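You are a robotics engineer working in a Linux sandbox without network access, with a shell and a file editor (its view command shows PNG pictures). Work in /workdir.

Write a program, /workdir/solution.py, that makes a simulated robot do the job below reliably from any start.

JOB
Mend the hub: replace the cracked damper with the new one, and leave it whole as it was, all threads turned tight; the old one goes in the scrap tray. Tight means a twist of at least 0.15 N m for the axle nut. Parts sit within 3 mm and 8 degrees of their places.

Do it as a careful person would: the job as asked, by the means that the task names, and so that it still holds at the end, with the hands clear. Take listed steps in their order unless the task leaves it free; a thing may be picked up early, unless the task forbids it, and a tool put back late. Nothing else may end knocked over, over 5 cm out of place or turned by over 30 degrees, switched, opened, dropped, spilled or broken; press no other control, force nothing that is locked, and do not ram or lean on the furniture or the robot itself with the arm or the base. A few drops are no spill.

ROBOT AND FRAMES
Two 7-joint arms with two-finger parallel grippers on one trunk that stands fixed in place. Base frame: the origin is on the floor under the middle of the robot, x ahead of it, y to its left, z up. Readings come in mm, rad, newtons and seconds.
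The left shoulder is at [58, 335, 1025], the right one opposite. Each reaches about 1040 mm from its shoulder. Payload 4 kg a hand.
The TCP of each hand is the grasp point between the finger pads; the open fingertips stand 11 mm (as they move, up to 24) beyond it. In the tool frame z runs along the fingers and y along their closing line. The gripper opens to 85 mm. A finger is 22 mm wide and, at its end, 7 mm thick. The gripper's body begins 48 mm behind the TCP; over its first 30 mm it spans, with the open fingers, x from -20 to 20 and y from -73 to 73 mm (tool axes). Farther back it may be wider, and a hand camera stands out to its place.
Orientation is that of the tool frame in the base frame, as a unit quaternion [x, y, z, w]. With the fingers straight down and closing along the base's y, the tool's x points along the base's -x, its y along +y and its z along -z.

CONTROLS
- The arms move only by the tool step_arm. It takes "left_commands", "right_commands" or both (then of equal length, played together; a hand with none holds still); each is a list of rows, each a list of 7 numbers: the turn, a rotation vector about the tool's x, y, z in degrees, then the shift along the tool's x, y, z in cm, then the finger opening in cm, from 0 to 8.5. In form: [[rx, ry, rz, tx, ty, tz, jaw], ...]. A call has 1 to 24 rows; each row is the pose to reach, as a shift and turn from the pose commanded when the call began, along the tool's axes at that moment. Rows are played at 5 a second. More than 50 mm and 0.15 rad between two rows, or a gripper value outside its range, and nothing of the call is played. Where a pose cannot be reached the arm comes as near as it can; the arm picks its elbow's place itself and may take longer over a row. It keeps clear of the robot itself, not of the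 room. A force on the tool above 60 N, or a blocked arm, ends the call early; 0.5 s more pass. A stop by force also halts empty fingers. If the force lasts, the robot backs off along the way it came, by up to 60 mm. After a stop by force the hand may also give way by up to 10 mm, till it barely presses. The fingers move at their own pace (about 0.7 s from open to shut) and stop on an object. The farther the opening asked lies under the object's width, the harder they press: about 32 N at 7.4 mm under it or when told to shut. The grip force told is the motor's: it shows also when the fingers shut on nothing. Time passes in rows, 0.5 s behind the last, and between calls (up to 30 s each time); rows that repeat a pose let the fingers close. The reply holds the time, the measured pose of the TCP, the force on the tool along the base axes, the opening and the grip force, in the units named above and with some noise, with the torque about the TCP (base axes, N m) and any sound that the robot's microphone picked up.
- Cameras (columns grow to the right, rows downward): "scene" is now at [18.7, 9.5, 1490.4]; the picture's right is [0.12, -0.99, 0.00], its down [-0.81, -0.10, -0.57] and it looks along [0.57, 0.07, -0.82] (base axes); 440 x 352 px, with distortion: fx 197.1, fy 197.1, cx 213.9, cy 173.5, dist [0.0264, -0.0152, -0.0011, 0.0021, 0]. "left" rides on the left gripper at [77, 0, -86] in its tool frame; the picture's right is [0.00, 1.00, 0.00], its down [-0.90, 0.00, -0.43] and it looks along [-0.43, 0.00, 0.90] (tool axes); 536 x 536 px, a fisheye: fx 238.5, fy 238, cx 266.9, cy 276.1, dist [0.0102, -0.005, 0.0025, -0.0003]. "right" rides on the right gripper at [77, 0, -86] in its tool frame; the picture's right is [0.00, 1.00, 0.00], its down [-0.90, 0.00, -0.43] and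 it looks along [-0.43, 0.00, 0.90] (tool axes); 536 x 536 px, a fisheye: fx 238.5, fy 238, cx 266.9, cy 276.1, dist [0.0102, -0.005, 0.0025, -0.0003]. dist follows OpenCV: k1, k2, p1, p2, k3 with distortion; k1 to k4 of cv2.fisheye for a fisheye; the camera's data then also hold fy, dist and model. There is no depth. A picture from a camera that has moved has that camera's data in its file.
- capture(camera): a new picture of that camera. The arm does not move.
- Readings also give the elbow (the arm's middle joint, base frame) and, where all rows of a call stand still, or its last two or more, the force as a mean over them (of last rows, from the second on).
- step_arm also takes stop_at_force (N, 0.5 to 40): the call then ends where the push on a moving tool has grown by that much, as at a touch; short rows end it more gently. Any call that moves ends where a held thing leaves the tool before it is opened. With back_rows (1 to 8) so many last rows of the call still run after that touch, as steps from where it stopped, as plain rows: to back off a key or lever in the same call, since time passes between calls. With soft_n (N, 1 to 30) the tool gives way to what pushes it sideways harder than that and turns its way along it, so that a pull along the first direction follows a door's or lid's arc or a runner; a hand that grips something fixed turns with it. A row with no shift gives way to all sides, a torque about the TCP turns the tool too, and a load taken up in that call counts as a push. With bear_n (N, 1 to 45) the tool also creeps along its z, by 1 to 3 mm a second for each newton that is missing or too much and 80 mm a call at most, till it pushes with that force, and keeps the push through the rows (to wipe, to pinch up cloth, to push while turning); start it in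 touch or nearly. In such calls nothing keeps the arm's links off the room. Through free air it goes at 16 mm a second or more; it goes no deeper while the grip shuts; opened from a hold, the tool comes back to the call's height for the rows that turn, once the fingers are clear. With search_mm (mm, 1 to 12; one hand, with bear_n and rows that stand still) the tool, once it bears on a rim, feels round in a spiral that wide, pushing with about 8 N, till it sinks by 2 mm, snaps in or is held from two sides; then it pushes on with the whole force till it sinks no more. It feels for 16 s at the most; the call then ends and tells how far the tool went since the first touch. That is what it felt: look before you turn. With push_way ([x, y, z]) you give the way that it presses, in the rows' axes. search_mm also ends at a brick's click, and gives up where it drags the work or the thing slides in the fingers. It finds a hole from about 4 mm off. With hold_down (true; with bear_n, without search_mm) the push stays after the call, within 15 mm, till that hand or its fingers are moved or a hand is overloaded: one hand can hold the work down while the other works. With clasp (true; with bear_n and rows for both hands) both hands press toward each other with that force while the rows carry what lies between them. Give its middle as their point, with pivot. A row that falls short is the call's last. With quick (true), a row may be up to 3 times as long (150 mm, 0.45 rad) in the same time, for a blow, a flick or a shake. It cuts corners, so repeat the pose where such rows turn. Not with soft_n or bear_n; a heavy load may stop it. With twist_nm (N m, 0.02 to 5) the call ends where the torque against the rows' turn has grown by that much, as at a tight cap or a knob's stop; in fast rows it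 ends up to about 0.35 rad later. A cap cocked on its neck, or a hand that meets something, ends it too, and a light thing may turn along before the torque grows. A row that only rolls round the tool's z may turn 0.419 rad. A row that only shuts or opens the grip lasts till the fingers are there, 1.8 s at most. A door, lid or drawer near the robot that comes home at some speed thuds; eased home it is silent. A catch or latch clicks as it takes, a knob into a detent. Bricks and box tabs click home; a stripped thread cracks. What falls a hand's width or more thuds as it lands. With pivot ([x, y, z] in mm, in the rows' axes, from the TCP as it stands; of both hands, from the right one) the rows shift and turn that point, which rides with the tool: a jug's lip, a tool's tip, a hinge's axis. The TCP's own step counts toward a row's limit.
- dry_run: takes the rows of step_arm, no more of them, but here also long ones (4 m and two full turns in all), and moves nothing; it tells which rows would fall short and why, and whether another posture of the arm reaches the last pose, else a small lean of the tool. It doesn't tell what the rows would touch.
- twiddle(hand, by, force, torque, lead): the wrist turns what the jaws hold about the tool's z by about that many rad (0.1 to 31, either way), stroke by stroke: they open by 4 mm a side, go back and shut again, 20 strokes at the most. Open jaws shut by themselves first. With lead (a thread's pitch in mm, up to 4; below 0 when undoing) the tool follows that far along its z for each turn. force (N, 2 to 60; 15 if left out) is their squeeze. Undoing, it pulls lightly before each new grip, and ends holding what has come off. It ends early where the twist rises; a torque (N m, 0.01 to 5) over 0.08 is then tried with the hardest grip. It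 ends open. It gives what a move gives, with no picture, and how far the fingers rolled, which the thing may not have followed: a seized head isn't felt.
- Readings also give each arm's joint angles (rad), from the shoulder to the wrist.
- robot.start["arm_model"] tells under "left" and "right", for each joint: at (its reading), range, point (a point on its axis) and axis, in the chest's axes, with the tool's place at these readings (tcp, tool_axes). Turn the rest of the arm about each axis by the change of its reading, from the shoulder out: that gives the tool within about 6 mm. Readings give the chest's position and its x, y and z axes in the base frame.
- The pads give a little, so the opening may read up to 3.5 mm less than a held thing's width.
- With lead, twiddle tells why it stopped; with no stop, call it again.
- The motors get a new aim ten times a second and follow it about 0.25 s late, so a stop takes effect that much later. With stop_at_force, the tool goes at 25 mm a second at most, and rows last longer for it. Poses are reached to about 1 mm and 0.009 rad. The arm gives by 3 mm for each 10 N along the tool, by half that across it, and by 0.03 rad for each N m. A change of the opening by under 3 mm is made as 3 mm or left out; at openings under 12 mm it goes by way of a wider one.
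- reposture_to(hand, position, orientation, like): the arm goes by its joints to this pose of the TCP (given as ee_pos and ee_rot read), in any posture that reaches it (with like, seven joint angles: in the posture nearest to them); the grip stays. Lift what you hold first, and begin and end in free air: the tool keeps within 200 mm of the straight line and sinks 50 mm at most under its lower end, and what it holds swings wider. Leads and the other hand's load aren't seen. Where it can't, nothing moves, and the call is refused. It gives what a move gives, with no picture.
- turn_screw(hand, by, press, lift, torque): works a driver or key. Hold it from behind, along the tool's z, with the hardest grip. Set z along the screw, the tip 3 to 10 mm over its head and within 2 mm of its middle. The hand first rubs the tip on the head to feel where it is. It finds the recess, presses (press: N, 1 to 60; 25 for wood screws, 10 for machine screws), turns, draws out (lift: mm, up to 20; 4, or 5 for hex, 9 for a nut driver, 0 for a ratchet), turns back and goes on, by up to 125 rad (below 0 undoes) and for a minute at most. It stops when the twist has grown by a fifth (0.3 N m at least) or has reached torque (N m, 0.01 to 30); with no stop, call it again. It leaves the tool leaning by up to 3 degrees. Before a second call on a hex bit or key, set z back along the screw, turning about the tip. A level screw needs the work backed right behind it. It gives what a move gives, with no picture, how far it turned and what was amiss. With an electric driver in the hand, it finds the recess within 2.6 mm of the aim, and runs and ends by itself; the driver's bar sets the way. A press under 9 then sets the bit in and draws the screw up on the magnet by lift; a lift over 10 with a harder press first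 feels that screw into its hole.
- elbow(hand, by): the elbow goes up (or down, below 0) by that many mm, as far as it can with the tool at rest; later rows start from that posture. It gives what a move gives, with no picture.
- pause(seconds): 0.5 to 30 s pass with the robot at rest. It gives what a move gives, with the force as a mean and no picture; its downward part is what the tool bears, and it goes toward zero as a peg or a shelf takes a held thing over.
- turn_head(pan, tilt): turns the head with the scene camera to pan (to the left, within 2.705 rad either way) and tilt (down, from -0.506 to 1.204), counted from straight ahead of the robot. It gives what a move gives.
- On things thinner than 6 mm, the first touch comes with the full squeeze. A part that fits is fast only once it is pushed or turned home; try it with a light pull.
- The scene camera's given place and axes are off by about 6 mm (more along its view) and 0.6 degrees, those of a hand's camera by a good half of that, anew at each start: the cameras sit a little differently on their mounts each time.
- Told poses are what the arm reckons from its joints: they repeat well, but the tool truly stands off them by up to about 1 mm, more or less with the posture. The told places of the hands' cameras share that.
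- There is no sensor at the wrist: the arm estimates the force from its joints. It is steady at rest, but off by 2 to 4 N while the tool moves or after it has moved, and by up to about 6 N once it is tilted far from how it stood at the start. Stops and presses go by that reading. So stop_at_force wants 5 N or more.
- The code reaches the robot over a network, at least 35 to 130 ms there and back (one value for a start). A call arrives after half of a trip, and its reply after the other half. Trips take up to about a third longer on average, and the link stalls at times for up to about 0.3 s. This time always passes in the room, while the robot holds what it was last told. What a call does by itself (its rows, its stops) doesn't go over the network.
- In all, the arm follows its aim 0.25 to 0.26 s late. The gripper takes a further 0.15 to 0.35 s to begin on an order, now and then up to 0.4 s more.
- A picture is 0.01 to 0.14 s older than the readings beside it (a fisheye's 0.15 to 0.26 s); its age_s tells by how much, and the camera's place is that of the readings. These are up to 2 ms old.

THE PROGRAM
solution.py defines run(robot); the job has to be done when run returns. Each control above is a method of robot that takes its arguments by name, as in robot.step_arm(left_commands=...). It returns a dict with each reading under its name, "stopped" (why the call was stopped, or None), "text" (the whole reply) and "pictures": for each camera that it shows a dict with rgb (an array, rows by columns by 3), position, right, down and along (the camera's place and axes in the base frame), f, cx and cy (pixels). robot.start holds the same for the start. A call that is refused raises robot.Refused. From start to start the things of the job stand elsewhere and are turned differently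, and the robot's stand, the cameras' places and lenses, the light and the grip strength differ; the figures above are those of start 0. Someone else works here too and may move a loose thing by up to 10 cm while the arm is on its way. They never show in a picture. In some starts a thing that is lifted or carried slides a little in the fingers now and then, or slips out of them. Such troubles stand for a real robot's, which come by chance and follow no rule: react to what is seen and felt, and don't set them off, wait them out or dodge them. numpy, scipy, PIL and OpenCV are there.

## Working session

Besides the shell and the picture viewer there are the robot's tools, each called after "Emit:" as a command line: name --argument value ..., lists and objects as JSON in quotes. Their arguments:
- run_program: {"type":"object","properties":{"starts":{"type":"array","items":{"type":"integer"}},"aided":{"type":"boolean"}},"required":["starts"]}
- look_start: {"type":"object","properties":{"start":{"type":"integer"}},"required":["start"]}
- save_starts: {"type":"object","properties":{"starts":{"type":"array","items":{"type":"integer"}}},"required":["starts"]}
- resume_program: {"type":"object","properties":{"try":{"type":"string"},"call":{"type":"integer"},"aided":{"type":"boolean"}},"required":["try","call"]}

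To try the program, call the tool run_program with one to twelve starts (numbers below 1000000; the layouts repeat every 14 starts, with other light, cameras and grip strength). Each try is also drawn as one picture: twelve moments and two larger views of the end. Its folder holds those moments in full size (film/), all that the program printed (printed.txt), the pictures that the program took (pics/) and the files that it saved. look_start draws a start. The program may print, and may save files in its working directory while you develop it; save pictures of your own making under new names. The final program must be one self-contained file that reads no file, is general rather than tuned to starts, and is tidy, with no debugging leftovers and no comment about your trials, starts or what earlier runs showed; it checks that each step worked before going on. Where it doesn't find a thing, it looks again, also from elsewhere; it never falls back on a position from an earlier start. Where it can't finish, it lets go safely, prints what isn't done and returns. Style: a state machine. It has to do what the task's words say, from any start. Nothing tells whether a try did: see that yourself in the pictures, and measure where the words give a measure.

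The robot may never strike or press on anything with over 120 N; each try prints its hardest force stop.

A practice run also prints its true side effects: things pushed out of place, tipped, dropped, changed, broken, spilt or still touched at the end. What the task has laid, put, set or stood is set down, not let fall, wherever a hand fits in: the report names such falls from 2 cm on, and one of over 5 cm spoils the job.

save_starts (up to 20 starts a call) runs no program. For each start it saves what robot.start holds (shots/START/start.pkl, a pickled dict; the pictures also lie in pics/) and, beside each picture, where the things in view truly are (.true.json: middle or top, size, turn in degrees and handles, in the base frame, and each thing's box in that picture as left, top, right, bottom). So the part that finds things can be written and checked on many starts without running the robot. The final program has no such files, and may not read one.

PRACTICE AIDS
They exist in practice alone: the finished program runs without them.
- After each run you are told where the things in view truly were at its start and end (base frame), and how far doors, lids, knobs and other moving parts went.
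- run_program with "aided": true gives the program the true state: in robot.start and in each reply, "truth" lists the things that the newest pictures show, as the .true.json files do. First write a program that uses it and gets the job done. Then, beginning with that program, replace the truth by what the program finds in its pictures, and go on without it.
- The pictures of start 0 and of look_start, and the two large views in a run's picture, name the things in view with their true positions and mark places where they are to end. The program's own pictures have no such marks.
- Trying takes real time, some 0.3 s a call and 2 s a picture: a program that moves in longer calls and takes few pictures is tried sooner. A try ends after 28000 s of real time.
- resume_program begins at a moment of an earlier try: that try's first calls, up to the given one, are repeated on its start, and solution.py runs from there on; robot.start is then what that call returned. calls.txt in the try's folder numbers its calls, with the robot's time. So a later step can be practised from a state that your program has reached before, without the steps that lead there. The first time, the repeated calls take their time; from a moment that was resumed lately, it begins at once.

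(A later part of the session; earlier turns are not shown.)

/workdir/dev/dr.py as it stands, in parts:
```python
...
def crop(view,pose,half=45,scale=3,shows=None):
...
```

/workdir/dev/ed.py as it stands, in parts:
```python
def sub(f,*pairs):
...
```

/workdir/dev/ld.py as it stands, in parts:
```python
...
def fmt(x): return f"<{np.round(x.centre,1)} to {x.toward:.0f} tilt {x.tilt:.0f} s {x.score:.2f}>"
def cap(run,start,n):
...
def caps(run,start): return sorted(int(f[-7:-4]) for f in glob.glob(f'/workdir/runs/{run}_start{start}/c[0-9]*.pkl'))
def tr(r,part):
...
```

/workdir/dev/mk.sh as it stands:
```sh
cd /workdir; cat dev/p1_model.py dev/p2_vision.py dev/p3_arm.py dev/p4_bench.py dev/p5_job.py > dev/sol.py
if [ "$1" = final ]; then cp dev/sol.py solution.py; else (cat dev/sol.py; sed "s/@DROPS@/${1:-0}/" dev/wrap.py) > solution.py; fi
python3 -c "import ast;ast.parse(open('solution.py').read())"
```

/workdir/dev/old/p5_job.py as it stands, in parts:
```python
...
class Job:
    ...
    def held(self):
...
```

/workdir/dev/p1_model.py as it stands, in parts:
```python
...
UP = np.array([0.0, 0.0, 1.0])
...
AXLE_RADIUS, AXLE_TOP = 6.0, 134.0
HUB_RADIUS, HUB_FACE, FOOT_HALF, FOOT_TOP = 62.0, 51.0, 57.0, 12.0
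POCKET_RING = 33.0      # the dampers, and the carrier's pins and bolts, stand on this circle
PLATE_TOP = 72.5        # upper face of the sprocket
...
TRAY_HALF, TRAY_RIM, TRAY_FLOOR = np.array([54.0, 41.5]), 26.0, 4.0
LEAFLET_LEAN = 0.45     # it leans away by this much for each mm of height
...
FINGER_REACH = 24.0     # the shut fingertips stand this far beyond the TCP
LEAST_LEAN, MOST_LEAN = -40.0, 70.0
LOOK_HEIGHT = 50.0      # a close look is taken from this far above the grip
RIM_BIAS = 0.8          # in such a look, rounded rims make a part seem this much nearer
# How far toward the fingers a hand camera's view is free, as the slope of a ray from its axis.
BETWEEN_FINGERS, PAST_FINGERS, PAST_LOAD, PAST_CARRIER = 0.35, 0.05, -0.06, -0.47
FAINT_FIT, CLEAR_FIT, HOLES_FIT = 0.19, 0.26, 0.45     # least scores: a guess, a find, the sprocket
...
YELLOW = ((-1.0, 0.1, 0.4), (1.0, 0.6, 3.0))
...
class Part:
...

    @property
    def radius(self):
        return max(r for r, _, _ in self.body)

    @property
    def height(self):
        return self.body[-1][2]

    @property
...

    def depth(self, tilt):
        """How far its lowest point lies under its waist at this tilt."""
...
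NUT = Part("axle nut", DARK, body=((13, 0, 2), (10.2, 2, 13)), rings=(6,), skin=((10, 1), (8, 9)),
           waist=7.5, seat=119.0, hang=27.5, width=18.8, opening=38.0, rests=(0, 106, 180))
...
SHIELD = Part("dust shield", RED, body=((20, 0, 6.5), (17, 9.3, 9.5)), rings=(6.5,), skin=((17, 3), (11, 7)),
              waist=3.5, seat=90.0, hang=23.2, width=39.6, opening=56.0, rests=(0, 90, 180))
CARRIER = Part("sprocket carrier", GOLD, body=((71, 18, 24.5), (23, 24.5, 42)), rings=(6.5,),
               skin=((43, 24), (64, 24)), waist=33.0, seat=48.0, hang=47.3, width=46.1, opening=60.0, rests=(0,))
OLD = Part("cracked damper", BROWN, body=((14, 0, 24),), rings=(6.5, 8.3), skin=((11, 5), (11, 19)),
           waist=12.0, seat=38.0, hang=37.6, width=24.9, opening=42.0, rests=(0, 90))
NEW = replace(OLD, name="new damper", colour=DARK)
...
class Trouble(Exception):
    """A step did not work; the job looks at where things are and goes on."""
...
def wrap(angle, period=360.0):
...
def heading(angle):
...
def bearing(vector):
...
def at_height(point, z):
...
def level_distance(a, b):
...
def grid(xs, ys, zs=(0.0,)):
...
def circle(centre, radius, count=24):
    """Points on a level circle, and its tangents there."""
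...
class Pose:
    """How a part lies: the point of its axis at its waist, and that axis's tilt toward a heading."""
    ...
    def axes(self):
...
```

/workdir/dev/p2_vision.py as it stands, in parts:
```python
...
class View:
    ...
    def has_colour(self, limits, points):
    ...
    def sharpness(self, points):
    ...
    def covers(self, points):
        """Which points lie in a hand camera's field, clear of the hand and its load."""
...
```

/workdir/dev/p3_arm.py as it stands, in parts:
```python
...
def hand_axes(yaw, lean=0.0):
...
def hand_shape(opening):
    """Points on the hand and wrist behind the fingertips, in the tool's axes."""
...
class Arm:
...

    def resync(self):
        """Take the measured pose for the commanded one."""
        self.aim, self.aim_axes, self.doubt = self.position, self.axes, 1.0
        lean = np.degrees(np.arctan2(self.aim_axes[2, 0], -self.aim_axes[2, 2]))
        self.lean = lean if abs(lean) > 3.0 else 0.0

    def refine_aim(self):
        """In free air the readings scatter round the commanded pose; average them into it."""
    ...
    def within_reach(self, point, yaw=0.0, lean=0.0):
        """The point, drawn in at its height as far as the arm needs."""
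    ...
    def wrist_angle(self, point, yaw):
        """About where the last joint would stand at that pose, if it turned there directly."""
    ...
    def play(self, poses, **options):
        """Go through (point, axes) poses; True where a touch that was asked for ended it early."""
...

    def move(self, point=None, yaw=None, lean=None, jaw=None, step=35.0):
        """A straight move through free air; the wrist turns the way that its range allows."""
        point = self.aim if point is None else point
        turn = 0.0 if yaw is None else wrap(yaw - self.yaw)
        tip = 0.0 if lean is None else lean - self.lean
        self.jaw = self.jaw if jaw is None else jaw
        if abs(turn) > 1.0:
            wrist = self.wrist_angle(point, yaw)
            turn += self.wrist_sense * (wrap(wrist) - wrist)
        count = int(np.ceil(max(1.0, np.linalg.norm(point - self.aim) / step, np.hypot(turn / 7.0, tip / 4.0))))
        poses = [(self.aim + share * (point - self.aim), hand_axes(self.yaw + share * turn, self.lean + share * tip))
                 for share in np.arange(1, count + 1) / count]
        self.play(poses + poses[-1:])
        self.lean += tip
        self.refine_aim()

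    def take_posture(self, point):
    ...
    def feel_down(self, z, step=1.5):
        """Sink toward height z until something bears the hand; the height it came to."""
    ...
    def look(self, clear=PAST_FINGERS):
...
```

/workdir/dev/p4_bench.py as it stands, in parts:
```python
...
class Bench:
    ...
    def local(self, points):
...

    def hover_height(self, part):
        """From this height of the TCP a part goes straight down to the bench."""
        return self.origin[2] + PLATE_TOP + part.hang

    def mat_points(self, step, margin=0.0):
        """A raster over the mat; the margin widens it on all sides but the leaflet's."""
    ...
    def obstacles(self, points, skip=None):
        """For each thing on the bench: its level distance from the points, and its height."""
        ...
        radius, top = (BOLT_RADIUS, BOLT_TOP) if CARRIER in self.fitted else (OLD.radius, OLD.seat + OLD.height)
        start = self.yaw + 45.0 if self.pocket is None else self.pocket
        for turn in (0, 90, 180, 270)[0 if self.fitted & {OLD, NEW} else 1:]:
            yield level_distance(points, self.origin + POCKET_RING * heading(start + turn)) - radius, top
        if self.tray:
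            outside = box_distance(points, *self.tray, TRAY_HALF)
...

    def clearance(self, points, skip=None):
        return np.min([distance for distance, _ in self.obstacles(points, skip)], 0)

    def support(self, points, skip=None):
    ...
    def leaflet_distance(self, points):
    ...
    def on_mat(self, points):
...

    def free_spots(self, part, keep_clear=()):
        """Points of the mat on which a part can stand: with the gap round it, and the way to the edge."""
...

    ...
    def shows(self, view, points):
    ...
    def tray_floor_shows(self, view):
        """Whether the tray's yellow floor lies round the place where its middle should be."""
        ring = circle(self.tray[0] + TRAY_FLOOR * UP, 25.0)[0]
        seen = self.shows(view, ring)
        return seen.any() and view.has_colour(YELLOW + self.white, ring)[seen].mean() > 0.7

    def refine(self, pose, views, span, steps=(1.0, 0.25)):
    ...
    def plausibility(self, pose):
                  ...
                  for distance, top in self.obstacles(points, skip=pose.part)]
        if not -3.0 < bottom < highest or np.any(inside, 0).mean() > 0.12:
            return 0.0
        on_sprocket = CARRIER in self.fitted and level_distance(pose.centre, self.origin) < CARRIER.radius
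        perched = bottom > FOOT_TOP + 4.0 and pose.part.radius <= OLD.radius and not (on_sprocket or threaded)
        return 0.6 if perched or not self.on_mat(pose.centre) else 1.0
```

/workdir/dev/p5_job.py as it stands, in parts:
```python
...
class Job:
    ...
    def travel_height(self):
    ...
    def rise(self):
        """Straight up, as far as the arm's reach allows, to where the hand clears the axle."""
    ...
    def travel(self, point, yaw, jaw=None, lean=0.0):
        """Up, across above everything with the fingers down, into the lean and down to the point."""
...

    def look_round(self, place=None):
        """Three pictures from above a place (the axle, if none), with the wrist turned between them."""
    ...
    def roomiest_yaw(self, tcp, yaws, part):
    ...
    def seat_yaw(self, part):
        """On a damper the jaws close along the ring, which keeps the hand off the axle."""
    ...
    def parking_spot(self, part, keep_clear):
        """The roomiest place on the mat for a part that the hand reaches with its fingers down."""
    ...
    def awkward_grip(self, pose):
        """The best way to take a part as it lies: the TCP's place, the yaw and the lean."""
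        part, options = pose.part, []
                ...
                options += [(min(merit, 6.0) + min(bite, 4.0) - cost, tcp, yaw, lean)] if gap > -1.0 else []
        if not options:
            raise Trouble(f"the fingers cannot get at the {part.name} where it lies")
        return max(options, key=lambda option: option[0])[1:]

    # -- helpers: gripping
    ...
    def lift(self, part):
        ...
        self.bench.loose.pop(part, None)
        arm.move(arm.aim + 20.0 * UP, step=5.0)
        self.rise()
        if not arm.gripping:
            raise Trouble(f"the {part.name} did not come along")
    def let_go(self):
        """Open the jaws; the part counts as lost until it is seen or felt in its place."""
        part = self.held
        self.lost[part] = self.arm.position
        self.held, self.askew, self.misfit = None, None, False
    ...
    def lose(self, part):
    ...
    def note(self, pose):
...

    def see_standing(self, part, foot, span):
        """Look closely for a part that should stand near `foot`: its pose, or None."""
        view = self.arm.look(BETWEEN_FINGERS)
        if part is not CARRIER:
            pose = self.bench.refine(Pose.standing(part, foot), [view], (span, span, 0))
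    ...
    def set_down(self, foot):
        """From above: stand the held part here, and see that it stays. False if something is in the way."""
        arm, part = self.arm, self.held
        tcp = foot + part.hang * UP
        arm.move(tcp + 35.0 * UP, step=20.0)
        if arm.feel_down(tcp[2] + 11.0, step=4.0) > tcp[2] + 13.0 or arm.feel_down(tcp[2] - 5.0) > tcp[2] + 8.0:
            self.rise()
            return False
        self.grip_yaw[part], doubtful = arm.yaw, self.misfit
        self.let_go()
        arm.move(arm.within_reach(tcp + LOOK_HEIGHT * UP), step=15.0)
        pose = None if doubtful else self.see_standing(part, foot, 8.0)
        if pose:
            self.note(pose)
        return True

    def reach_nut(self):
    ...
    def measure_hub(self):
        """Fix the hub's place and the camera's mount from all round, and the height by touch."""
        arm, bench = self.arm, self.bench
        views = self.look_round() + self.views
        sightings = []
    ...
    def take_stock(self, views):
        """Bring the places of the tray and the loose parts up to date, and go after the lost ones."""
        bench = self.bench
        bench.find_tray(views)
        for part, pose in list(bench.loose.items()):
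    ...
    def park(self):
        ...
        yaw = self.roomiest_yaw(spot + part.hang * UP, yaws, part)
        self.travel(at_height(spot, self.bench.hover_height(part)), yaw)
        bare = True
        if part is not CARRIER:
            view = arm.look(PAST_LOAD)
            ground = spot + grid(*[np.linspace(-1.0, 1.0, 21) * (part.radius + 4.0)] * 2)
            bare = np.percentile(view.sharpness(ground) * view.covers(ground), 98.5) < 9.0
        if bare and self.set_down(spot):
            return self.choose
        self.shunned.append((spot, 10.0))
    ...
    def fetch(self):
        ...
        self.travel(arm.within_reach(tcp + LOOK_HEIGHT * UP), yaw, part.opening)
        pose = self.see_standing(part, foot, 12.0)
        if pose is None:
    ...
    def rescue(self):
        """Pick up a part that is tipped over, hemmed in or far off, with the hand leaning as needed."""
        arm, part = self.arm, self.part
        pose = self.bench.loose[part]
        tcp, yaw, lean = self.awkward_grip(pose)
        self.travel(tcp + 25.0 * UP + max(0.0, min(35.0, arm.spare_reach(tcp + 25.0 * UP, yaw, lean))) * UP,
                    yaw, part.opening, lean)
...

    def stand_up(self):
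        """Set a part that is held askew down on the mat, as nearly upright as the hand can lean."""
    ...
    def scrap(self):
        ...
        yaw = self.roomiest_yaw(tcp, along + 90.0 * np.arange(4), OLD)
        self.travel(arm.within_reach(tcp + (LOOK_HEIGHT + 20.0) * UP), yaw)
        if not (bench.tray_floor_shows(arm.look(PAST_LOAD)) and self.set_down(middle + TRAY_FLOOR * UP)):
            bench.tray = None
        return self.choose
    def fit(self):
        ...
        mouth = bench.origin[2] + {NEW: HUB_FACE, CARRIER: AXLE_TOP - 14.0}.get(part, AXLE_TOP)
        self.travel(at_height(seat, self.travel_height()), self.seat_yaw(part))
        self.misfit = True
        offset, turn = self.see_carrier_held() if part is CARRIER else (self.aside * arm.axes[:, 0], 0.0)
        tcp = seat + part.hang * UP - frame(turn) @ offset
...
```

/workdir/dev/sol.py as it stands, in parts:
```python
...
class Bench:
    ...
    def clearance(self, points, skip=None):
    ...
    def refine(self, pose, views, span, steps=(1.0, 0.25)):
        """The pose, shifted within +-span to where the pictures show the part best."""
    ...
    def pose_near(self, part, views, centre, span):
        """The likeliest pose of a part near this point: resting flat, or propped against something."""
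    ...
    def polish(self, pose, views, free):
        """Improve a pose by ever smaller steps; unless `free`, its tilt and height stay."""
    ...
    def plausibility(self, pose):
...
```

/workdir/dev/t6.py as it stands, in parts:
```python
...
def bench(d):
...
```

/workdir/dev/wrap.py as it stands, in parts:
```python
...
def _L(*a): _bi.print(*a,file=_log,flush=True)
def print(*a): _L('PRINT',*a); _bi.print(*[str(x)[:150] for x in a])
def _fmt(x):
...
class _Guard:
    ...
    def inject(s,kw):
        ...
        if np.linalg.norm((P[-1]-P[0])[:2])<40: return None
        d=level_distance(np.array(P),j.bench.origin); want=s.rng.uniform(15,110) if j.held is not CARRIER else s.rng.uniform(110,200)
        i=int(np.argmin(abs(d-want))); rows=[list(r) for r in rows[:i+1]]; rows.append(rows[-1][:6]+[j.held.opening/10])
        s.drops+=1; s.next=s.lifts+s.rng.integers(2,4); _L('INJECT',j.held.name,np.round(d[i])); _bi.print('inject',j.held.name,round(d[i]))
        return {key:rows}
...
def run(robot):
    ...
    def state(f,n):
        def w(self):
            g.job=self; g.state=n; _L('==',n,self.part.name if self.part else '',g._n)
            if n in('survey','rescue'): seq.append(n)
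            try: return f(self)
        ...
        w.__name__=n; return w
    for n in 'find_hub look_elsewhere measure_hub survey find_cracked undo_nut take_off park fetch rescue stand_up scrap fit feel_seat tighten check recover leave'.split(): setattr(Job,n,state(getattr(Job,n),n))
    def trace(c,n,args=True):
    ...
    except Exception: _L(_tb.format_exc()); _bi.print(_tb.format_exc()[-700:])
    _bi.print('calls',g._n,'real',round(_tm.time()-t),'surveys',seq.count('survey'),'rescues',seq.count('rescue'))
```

```bash
cd /workdir/dev; for s in 5 6; do python3 lg.py 020 $s 'came down on something' 60 full | grep -v "guesses\|note\|^[0-9]* step_arm.*\[\]$" | sed -E 's/ j \[.*\] el [0-9.]+//' | cut -c1-190 | head -14; echo; done; cat > t12.py <<'E'
from ld import *
ims=[]
for s in (5,6):
    n=caps('020',s)[-3:]; C=[cap('020',s,k) for k in n]; b=C[0][1]; V=[c[0] for c in C]
    t=tr(C[0][2],CARRIER)[0]; pose=b.pose_near(CARRIER,V,t[0]+10*UP,8.0); print(t,fmt(pose),b.origin)
    ims.append(np.hstack([dr.crop(v,pose,half=100,scale=1.5) if 0 else cv2.resize(dr.crop(v,pose,half=100,scale=2),(300,300),interpolation=cv2.INTER_AREA) for v in V]))
cv2.imwrite('/workdir/dev/a.png',np.vstack(ims)[...,::-1])
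E
python3 t12.py
```

```text
208 step_arm right 630.1 [512.8, -126.3, 806.1] F [0.6, 1.1, 1.7] Tz -0.03 w 60.5 0.4 ['stopped in row 10 (right hand): the force on the tool changed by as m
209 step_arm right 631.5 [512.3, -127.3, 806.1] F [-0.1, 0.1, 3.2] Tz 0.0 w 60.5 0.7 ['stopped in row 4 (right hand): the force on the tool changed by as muc
   . feel_down (787.33) -> 806.10 0.0s
PRINT rescue: the fingers came down on something at the sprocket carrier
== recover sprocket carrier 209
== survey sprocket carrier 211
213 truth [([514.0, -126.0, 770.0], -50.0, 23)]
   . find_tray  -> True 0.2s
   . second look <sprocket carrier [ 510.5 -128.4  772.9] to 0 tilt 0 s 0.29>
== fetch sprocket carrier 223
== rescue sprocket carrier 223
   . awkward_grip (<sprocket carrier [ 510.5 -128.4  772.9] to 0 tilt 0 s 0.29>) -> ([ 510.5 -128.4  787.3], 90.00, 0.00) 1.5s
228 step_arm right 677.5 [511.0, -128.2, 808.4] F [-0.6, 0.1, 2.6] Tz 0.1 w 60.5 0.2 ['stopped in row 8 (right hand): the force on the tool changed by as mu
229 step_arm right 678.8 [511.7, -128.1, 808.4] F [-1.2, -0.1, 2.9] Tz 0.11 w 60.5 0.1 ['stopped in row 4 (right hand): the force on the tool changed by as

212 step_arm right 645.6 [627.2, -161.0, 804.5] F [-3.8, 0.2, 0.6] Tz 0.01 w 60.5 0.9 ['stopped in row 10 (right hand): the force on the tool changed by as
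213 step_arm right 647.1 [628.2, -160.5, 803.5] F [-1.3, 0.7, 1.3] Tz 0.06 w 60.5 0.9 ['stopped in row 4 (right hand): the force on the tool changed by as 
214 step_arm right 648.6 [628.7, -160.5, 803.0] F [-2.1, 0.8, 1.2] Tz 0.02 w 60.5 0.4 ['stopped in row 5 (right hand): the force on the tool changed by as 
   . feel_down (787.43) -> 803.00 0.0s
PRINT rescue: the fingers came down on something at the sprocket carrier
== recover sprocket carrier 214
== survey sprocket carrier 216
218 truth [([628.0, -159.0, 770.0], -34.0, 24)]
   . find_tray  -> True 0.1s
   . second look <sprocket carrier [ 625.4 -163.1  773. ] to 0 tilt 0 s 0.29>
== fetch sprocket carrier 228
== rescue sprocket carrier 228
   . awkward_grip (<sprocket carrier [ 625.4 -163.1  773. ] to 0 tilt 0 s 0.29>) -> ([ 625.4 -163.1  787.4], 105.00, 0.00) 1.7s
232 step_arm right 685.3 [628.3, -162.5, 805.9] F [-3.3, -0.1, 0.8] Tz 0.12 w 60.5 0.0 ['stopped in row 11 (right hand): the force on the tool changed by as

(array([ 511., -127.,  769.]), -52.0, 22) <[ 507.  -131.5  772.9] to 0 tilt 0 s 0.30> [627.74582575 -83.4942721  739.89959555]
(array([ 627., -162.,  769.]), -28.0, 22) <[ 624.5 -166.   773. ] to 0 tilt 0 s 0.32> [662.79127719 -47.13337405 739.9999418 ]
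```

View /workdir/dev/a.png

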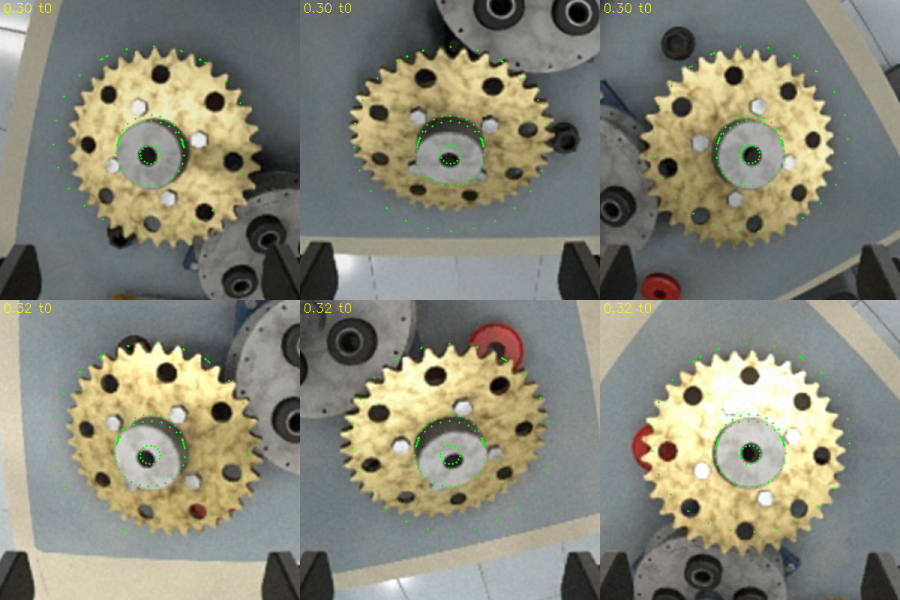

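```bash
cd /workdir/dev; cat > t14.py <<'E'
from ld import *
for run,s,n0 in (('020',5,None),('020',6,None),('018',1,258),('018',10,248)):
    n=caps(run,s); n=n[-3:] if n0 is None else [k for k in n if k>=n0][:3]
    C=[cap(run,s,k) for k in n]; b=C[0][1]; V=[c[0] for c in C]
    t=tr(C[0][2],CARRIER)[0]; c=t[0]+10*UP
    best=[]
    for tw in range(0,360,45):
        p=b.polish(b.refine(Pose(CARRIER,c,tw,22),V,(8,8,8),(4,)),V,True); best.append(p)
    p=max(best,key=lambda p:p.score); print(s,t,fmt(p),'plaus',b.plausibility(p),'bottom',round(p.bottom-b.origin[2],1),'clear',b.clearance(c,CARRIER).round())
E
python3 t14.py
```

```text
5 (array([ 511., -127.,  769.]), -52.0, 22) <[ 508. -130.  779.] to -140 tilt 26 s 0.47> plaus 0.0 bottom -5.3 clear 56.0
6 (array([ 627., -162.,  769.]), -28.0, 22) <[ 625.5 -165.5  778.5] to -122 tilt 26 s 0.49> plaus 0.0 bottom -5.7 clear 50.0
1 (array([593., -78., 770.]), -58.0, 24) <[589. -80. 779.] to -142 tilt 25 s 0.45> plaus 0.0 bottom -4.3 clear 60.0
10 (array([514.,  -8., 772.]), -31.0, 22) <[510.   -7.5 780.5] to 174 tilt 21 s 0.46> plaus 1.0 bottom 1.0 clear 33.0
```

```bash
cd /workdir/dev; cat > e4.py <<'E'
from ed import sub
sub('p1_model.py','''LOOK_HEIGHT = 50.0 ''','''CARRY_HEIGHT = 48.0     # a part is carried this high at least: just over all that is loose
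CARRY_GAP = 12.0        # and this far clear of the rest
LOOK_HEIGHT = 50.0 ''',
'BETWEEN_FINGERS, PAST_FINGERS, PAST_LOAD, PAST_CARRIER = 0.35, 0.05, -0.06, -0.47','BETWEEN_FINGERS, PAST_FINGERS, PAST_CARRIER = 0.35, 0.05, -0.47')
sub('p4_bench.py',
'''    def hover_height(self, part):
        """From this height of the TCP a part goes straight down to the bench."""
        return self.origin[2] + PLATE_TOP + part.hang

''','''    def pockets(self):
        """Where the hub's dampers stand, under the carrier's bolts; an empty pocket is left out."""
        start = self.yaw + 45.0 if self.pocket is None else self.pocket
        return self.origin + POCKET_RING * heading(start + 90.0 * np.arange(0 if self.fitted & {OLD, NEW} else 1, 4))

''',
'''        start = self.yaw + 45.0 if self.pocket is None else self.pocket
        for turn in (0, 90, 180, 270)[0 if self.fitted & {OLD, NEW} else 1:]:
            yield level_distance(points, self.origin + POCKET_RING * heading(start + turn)) - radius, top
''','''        for middle in self.pockets():
            yield level_distance(points, middle) - radius, top
''',
'''    def free_spots(self''','''    def carry_height(self, tcp, axes, part):
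        """The least height of the TCP over this place at which the hand and its load clear everything."""
        across = np.linspace(-part.radius, part.radius, 3 + int(part.radius // 6))
        load = grid(across, across, [part.hang])
        load = load[level_distance(load, 0.0 * UP) < part.radius + 6.0]
        points = at_height(tcp, self.origin[2]) + np.vstack([load, hand_shape(part.width)]) @ axes.T
        tops = np.max([np.where(distance < CARRY_GAP, top + CARRY_GAP, CARRY_HEIGHT)
                       for distance, top in self.obstacles(points)], 0)
        over_things = (tops + self.origin[2] - points[:, 2]).max()
        past_leaflet = -self.leaflet_distance(points).min() / LEAFLET_LEAN
        return self.origin[2] + max(over_things, min(past_leaflet, AXLE_TOP + part.hang))

    def free_spots(self''',
'''        if not -3.0 < bottom < highest or np.any(inside, 0).mean() > 0.12:
            return 0.0
        on_sprocket = CARRIER in self.fitted and level_distance(pose.centre, self.origin) < CARRIER.radius
        perched = bottom > FOOT_TOP + 4.0 and pose.part.radius <= OLD.radius and not (on_sprocket or threaded)
        return 0.6 if perched or not self.on_mat(pose.centre) else 1.0
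''','''        if not -2.0 - 0.1 * pose.part.radius < bottom < highest or np.any(inside, 0).mean() > 0.12:
            return 0.0
        others = [other.centre for other in self.loose.values() if other.part not in (pose.part, CARRIER)]
        others += [] if CARRIER in self.fitted else list(self.pockets())
        perched = pose.part.radius <= OLD.radius and any(level_distance(pose.centre, at) < 15.0 for at in others)
        return 0.6 if pose.part is not CARRIER and (perched or not self.on_mat(pose.centre)) else 1.0
''',
'''        ring = circle(self.tray[0] + TRAY_FLOOR * UP, 25.0)[0]
        seen = self.shows(view, ring)
        return seen.any() and view.has_colour(YELLOW + self.white, ring)[seen].mean() > 0.7
''','''        ring = circle(self.tray[0] + TRAY_FLOOR * UP, 25.0)[0]
        return view.has_colour(YELLOW + self.white, ring).mean() > 0.7
''')
sub('p3_arm.py',
'''    def move(self, point=None, yaw=None, lean=None, jaw=None, step=35.0):
        """A straight move through free air; the wrist turns the way that its range allows."""
        point = self.aim if point is None else point
        turn = 0.0 if yaw is None else wrap(yaw - self.yaw)
        tip = 0.0 if lean is None else lean - self.lean
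        self.jaw = self.jaw if jaw is None else jaw
        if abs(turn) > 1.0:
            wrist = self.wrist_angle(point, yaw)
            turn += self.wrist_sense * (wrap(wrist) - wrist)
        count = int(np.ceil(max(1.0, np.linalg.norm(point - self.aim) / step, np.hypot(turn / 7.0, tip / 4.0))))
        poses = [(self.aim + share * (point - self.aim), hand_axes(self.yaw + share * turn, self.lean + share * tip))
                 for share in np.arange(1, count + 1) / count]
        self.play(poses + poses[-1:])
        self.lean += tip
        self.refine_aim()
''','''    def line(self, point, yaw, lean, step):
        """The poses of a straight way from here; the wrist turns the way that its range allows."""
        turn, tip = wrap(yaw - self.yaw), lean - self.lean
        if abs(turn) > 1.0:
            wrist = self.wrist_angle(point, yaw)
            turn += self.wrist_sense * (wrap(wrist) - wrist)
        count = int(np.ceil(max(1.0, np.linalg.norm(point - self.aim) / step, np.hypot(turn / 7.0, tip / 4.0))))
        return [(self.aim + share * (point - self.aim), hand_axes(self.yaw + share * turn, self.lean + share * tip))
                for share in np.arange(count + 1) / count]

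    def follow(self, poses):
        self.play(poses[1:] + poses[-1:])
        self.refine_aim()

    def move(self, point=None, yaw=None, lean=None, jaw=None, step=35.0):
        """A straight move through free air."""
        poses = self.line(self.aim if point is None else point, self.yaw if yaw is None else yaw,
                          self.lean if lean is None else lean, step)
        self.jaw = self.jaw if jaw is None else jaw
        self.follow(poses)
''',
'''        self.aim, self.aim_axes, self.doubt = self.position, self.axes, 1.0
        lean = np.degrees(np.arctan2(self.aim_axes[2, 0], -self.aim_axes[2, 2]))
        self.lean = lean if abs(lean) > 3.0 else 0.0
''','''        self.aim, self.aim_axes, self.doubt = self.position, self.axes, 1.0
''',
'''    def resync(self):''','''    @property
    def lean(self):
        lean = np.degrees(np.arctan2(self.aim_axes[2, 0], -self.aim_axes[2, 2]))
        return 5.0 * round(lean / 5.0)

    def resync(self):''')
sub('p5_job.py',
'''    def look_round(self''','''    def carry(self, point, yaw):
        """Bring the held part over this point, keeping it low so that it would not fall far."""
        arm = self.arm
        if arm.lean:
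            self.travel(arm.within_reach(at_height(point, self.travel_height())), yaw)
        poses = arm.line(at_height(point, arm.aim[2]), yaw, 0.0, step=10.0)
        needs = np.array([self.bench.carry_height(tcp, axes, self.held) for tcp, axes in poses])
        needs = np.minimum(np.maximum.accumulate(needs), np.maximum.accumulate(needs[::-1])[::-1])
        apart = np.abs(np.subtract.outer(*[np.arange(len(poses))] * 2))
        heights = (needs - 18.0 * np.maximum(apart - 1, 0)).max(1)
        arm.move(at_height(arm.aim, heights[0]), step=12.0)
        arm.follow([(at_height(tcp, z), axes) for (tcp, axes), z in zip(poses, heights)])

    def look_round(self''',
'''        arm.move(arm.aim + 20.0 * UP, step=5.0)
        self.rise()
''','''        arm.move(arm.aim + 20.0 * UP, step=5.0)
''',
'''    def see_standing(self, part, foot, span):
        """Look closely for a part that should stand near `foot`: its pose, or None."""
        view = self.arm.look(BETWEEN_FINGERS)
''','''    def see_standing(self, view, part, foot, span):
        """The pose of a part that should stand near `foot`, from a close look; None if it does not."""
''',
'''        """From above: stand the held part here, and see that it stays. False if something is in the way."""
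        arm, part = self.arm, self.held
        tcp = foot + part.hang * UP
        arm.move(tcp + 35.0 * UP, step=20.0)
        if arm.feel_down(tcp[2] + 11.0, step=4.0) > tcp[2] + 13.0 or arm.feel_down(tcp[2] - 5.0) > tcp[2] + 8.0:
            self.rise()
            return False
''','''        """From above: stand the held part here and look at it. The picture; None if something is in the way."""
        arm, part = self.arm, self.held
        tcp = foot + part.hang * UP
        arm.move(tcp + CARRY_HEIGHT * UP, step=20.0)
        if arm.feel_down(tcp[2] + 11.0, step=4.0) > tcp[2] + 13.0 or arm.feel_down(tcp[2] - 5.0) > tcp[2] + 8.0:
            return None
''',
'''        pose = None if doubtful else self.see_standing(part, foot, 8.0)
        if pose:
            self.note(pose)
        return True
''','''        view = arm.look(BETWEEN_FINGERS)
        pose = self.see_standing(view, part, foot, 8.0)
        if pose and not doubtful:
            self.note(pose)
        return view
''',
'''        arm, part = self.arm, self.held
        spot = self.parking_spot(''','''        part = self.held
        spot = self.parking_spot(''',
'''        self.travel(at_height(spot, self.bench.hover_height(part)), yaw)
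        bare = True
        if part is not CARRIER:
            view = arm.look(PAST_LOAD)
            ground = spot + grid(*[np.linspace(-1.0, 1.0, 21) * (part.radius + 4.0)] * 2)
            bare = np.percentile(view.sharpness(ground) * view.covers(ground), 98.5) < 9.0
        if bare and self.set_down(spot):
''','''        self.carry(spot, yaw)
        if self.set_down(spot):
''',
'''self.see_standing(part, foot, 12.0)''','''self.see_standing(arm.look(BETWEEN_FINGERS), part, foot, 12.0)''',
'''        arm, bench = self.arm, self.bench
        middle, along = bench.tray''','''        bench = self.bench
        middle, along = bench.tray''',
'''        self.travel(arm.within_reach(tcp + (LOOK_HEIGHT + 20.0) * UP), yaw)
        if not (bench.tray_floor_shows(arm.look(PAST_LOAD)) and self.set_down(middle + TRAY_FLOOR * UP)):
''','''        self.carry(middle, yaw)
        view = self.set_down(middle + TRAY_FLOOR * UP)
        if not (view and bench.tray_floor_shows(view)):
''',
'''        self.travel(at_height(seat, self.travel_height()), self.seat_yaw(part))
        self.misfit = True
''','''        self.carry(seat, self.seat_yaw(part))
        self.misfit = True
''')
sub('wrap.py','''        d=level_distance(np.array(P),j.bench.origin); want=s.rng.uniform(15,110) if j.held is not CARRIER else s.rng.uniform(110,200)
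        i=int(np.argmin(abs(d-want))); rows''','''        d=level_distance(np.array(P),j.bench.origin)
        i=int(s.rng.integers(len(d))); rows''',
"_L('INJECT',j.held.name,np.round(d[i])); _bi.print('inject',j.held.name,round(d[i]))","_L('INJECT',j.held.name,np.round(d[i])); _bi.print('inject',j.held.name,round(d[i]),'h',round(P[i][2]-j.held.hang-j.bench.origin[2]))",
"def print(*a): _L('PRINT',*a); _bi.print(*[str(x)[:150] for x in a])","""_prev=[None]
def print(*a):
    _L('PRINT',*a); t=str(a[0]).replace('; the commanded pose is now the measured one','')[:100]
    if 'injected' not in t and t!=_prev[0]: _bi.print(t)
    _prev[0]=t""")
E
python3 e4.py && sh mk.sh 3; grep -n "lean" p5_job.py | grep -n "final\|LEAST" | head
```

```text
15:141:        finals = [(np.clip(lean - t, LEAST_LEAN / 2, MOST_LEAN), t) for t in (tip, tip - period)]
16:142:        return min(((final, abs(t + final - lean)) for final, t in finals), key=lambda option: option[1])
18:154:        for turn, lean, aside in grid(np.arange(0.0, 360.0, step), np.arange(LEAST_LEAN, 41.0, 5.0), (-5, 0, 5)):
21:161:                final, left = self.righting(pose, yaw, lean)
23:163:                cost = (0.15 * max(left - 15.0, 0.0) + 0.04 * (abs(lean) + abs(final)) + 0.2 * abs(aside)
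32:458:        final, tilt = self.righting(pose, yaw, lean)
34:476:        self.travel(tcp + 35.0 * UP, yaw, lean=final)
```

```bash
cd /workdir/dev; cat > e5.py <<'E'
from ed import sub
sub('p4_bench.py',
'''        across = np.linspace(-part.radius, part.radius, 3 + int(part.radius // 6))
        load = grid(across, across, [part.hang])
        load = load[level_distance(load, 0.0 * UP) < part.radius + 6.0]
        points = at_height(tcp, self.origin[2]) + np.vstack([load, hand_shape(part.width)]) @ axes.T
''','''        load = [circle(part.hang * UP, radius, 32)[0] for radius in np.arange(part.radius, 0.0, -10.0)]
        points = at_height(tcp, self.origin[2]) + np.vstack([*load, hand_shape(part.width)]) @ axes.T
''',
'''    def free_spots(self''','''    def neighbours(self, pose):
        """The loose parts that lie close to this one, the nearest first."""
        gaps = {part: level_distance(other.centre, pose.centre) - part.radius - pose.part.radius
                for part, other in self.loose.items() if part is not pose.part}
        return sorted((part for part in gaps if gaps[part] < 30.0), key=gaps.get)

    def free_spots(self''')
sub('p5_job.py',
'''[(np.clip(lean - t, LEAST_LEAN / 2, MOST_LEAN), t)''','''[(np.clip(5.0 * round((lean - t) / 5.0), LEAST_LEAN / 2, MOST_LEAN), t)''',
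'''        """The best way to take a part as it lies: the TCP's place, the yaw and the lean."""''','''        """The best way to take a part as it lies: the TCP's place, the yaw and the lean; or None."""''',
'''        if not options:
            raise Trouble(f"the fingers cannot get at the {part.name} where it lies")
        return max(options, key=lambda option: option[0])[1:]
''','''        return max(options, key=lambda option: option[0])[1:] if options else None
''',
'''        arm, part = self.arm, self.part
        pose = self.bench.loose[part]
        tcp, yaw, lean = self.awkward_grip(pose)
''','''        arm, bench = self.arm, self.bench
        for part in [self.part, *bench.neighbours(bench.loose[self.part])]:
            pose = bench.loose[part]
            grip = self.awkward_grip(pose)
            if grip:
                break
        else:
            return self.drag
        self.part, (tcp, yaw, lean) = part, grip
''',
'''        """Pick up a part that is tipped over, hemmed in or far off, with the hand leaning as needed."""''',
'''        """Pick up a part that is tipped over, hemmed in or far off, or else what lies in its way."""''',
'''    def stand_up(self):''','''    def drag(self):
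        """Where the jaws cannot get round a part, lay the shut fingers on it and draw it into the open."""
        arm, bench, part = self.arm, self.bench, self.part
        pose = bench.loose[part]
        top = at_height(pose.centre, pose.centre[2] + part.depth(180.0 - pose.tilt) + FINGER_REACH)
        ways = pose.centre + heading(np.arange(0.0, 360.0, 15.0))[:, None] * np.array([[5.0], [15.0], [30.0]])
        room = np.minimum(bench.clearance(ways, part, above=pose.bottom + 3.0), bench.leaflet_distance(ways))
        merit = np.minimum(room, 40.0).mean(1) - 0.05 * level_distance(ways[:, -1], arm.shoulder)
        pull = ways[merit.argmax(), -1] - pose.centre
        self.travel(top + 15.0 * UP, self.roomiest_yaw(top, bearing(pull) + 90.0 * np.arange(4), part), 0.0)
        self.lose(part)
        if arm.feel_down(top[2] - 8.0) < top[2] - 6.0:
            raise Trouble(f"the {part.name} was not felt")
        arm.play(arm.line(arm.aim + pull, arm.yaw, 0.0, step=3.0), bear_n=5.0)
        arm.resync()
        return self.choose

    def stand_up(self):''')
sub('p4_bench.py','''    def clearance(self, points, skip=None):
        return np.min([distance for distance, _ in self.obstacles(points, skip)], 0)
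''','''    def clearance(self, points, skip=None, above=0.0):
        """Level distance from the points to the nearest thing that stands higher than `above`."""
        return np.min([distance for distance, top in self.obstacles(points, skip) if self.origin[2] + top > above], 0)
''')
sub('wrap.py','fetch rescue stand_up','fetch rescue drag stand_up',"if n in('survey','rescue')","if n in('survey','rescue','drag')","seq.count('rescue'))","seq.count('rescue'),'drags',seq.count('drag'))")
E
python3 e5.py && sh mk.sh 3; cat > t15.py <<'E'
from ld import *
for s,p in ((0,OLD),(1,NEW),(7,NEW),(8,NEW),(10,NUT)):
    n=caps('020',s)[-3:]; C=[cap('020',s,k) for k in n]; b=C[0][1]
    print(s,{q.name:fmt(v) for q,v in b.loose.items() if q is not SHIELD},b.tray,b.local(b.loose[p].centre).round() if p in b.loose else None,b.low,b.high)
E
python3 t15.py;  python3 lg.py 020 8 'cannot get' 9 | cut -c1-200
```

```text
0 {'new damper': '<[526.4  92.1 751.7] to 0 tilt 0 s 0.00>', 'axle nut': '<[ 639.3 -146.1  747.2] to 0 tilt 0 s 0.00>', 'axle spacer': '<[ 829.6 -107.9  749. ] to 0 tilt 0 s 0.00>', 'sprocket carrier': '<[ 562.4 -181.5  772.7] to 45 tilt 0 s 0.00>'} (array([480.72711182, -65.85830688, 739.70026264]), np.float64(73.47758483886719)) None [-212. -174.] [ 96. 202.]
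1 {'axle nut': '<[424.5  13.5 747. ] to 0 tilt 0 s 0.00>', 'axle spacer': '<[483.6  79.9 748.8] to 0 tilt 0 s 0.00>', 'sprocket carrier': '<[ 599.7 -134.2  772.5] to 44 tilt 0 s 0.00>', 'cracked damper': '<[514.6 -19.1 755.5] to 0 tilt 0 s 0.00>'} (array([513.34182739, -17.77984619, 739.50050273]), np.float64(64.6534194946289)) None [-214. -172.] [100. 202.]
7 {'axle nut': '<[618.8  30.1 747.4] to 0 tilt 0 s 0.00>', 'axle spacer': '<[ 777.9 -415.8  749.2] to 0 tilt 0 s 0.00>', 'sprocket carrier': '<[556.7 -91.8 772.9] to 0 tilt 0 s 0.00>', 'cracked damper': '<[ 612.7 -212.6  755.9] to 0 tilt 0 s 0.00>'} (array([ 627.72888184, -188.15997314,  739.90033419]), np.float64(128.88793182373047)) None [-212. -172.] [100. 202.]
8 {'axle nut': '<[520.7  56.5 747.7] to 0 tilt 0 s 0.00>', 'axle spacer': '<[470.6  -8.2 749.5] to 0 tilt 0 s 0.00>', 'sprocket carrier': '<[ 578.1 -226.7  773.2] to 45 tilt 0 s 0.00>', 'cracked damper': '<[ 464.4 -105.6  756.2] to 0 tilt 0 s 0.00>'} (array([ 464.37997437, -105.64356995,  740.20030767]), np.float64(166.12252807617188)) None [-212. -172.] [100. 200.]
10 {'new damper': '<[ 636.3 -189.6  751.7] to 0 tilt 0 s 0.00>', 'axle spacer': '<[ 552.6 -145.2  749. ] to 0 tilt 0 s 0.00>', 'sprocket carrier': '<[488.6 -43.2 772.7] to 0 tilt 0 s 0.00>'} (array([543.75262451,  83.93867493, 739.70026747]), np.float64(19.895307540893555)) None [-212. -172.] [ 98. 200.]
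165 truth [([625.0, -48.0, 790.0], -45.0, 0), ([592.0, -15.0, 790.0], -45.0, 0), ([853.0, -318.0, 754.0], 134.0, 90), ([592.0, -81.0, 790.0], -45.0, 0)]
   . second look <new damper [516.1 -64.1 754.2] to 65 tilt 90 s 0.26>
   . note (<new damper [516.1 -64.1 754.2] to 65 tilt 90 s 0.26>) -> None 0.0s
== rescue new damper 167
PRINT rescue: the fingers cannot get at the new damper where it lies
== recover new damper 167
== survey new damper 168
   . find_tray  -> True 0.2s
   . guesses  -> (<new damper [516.6 -62.9 754.2] to 83 tilt 90 s 0.25>, <new damper [370.8  33.  754.2] to 60 tilt 90 s 0.19>, <new damper [521.5  54.8 754.2] to 0 tilt 0 s 0.19>, <new damper [ 533.7
```

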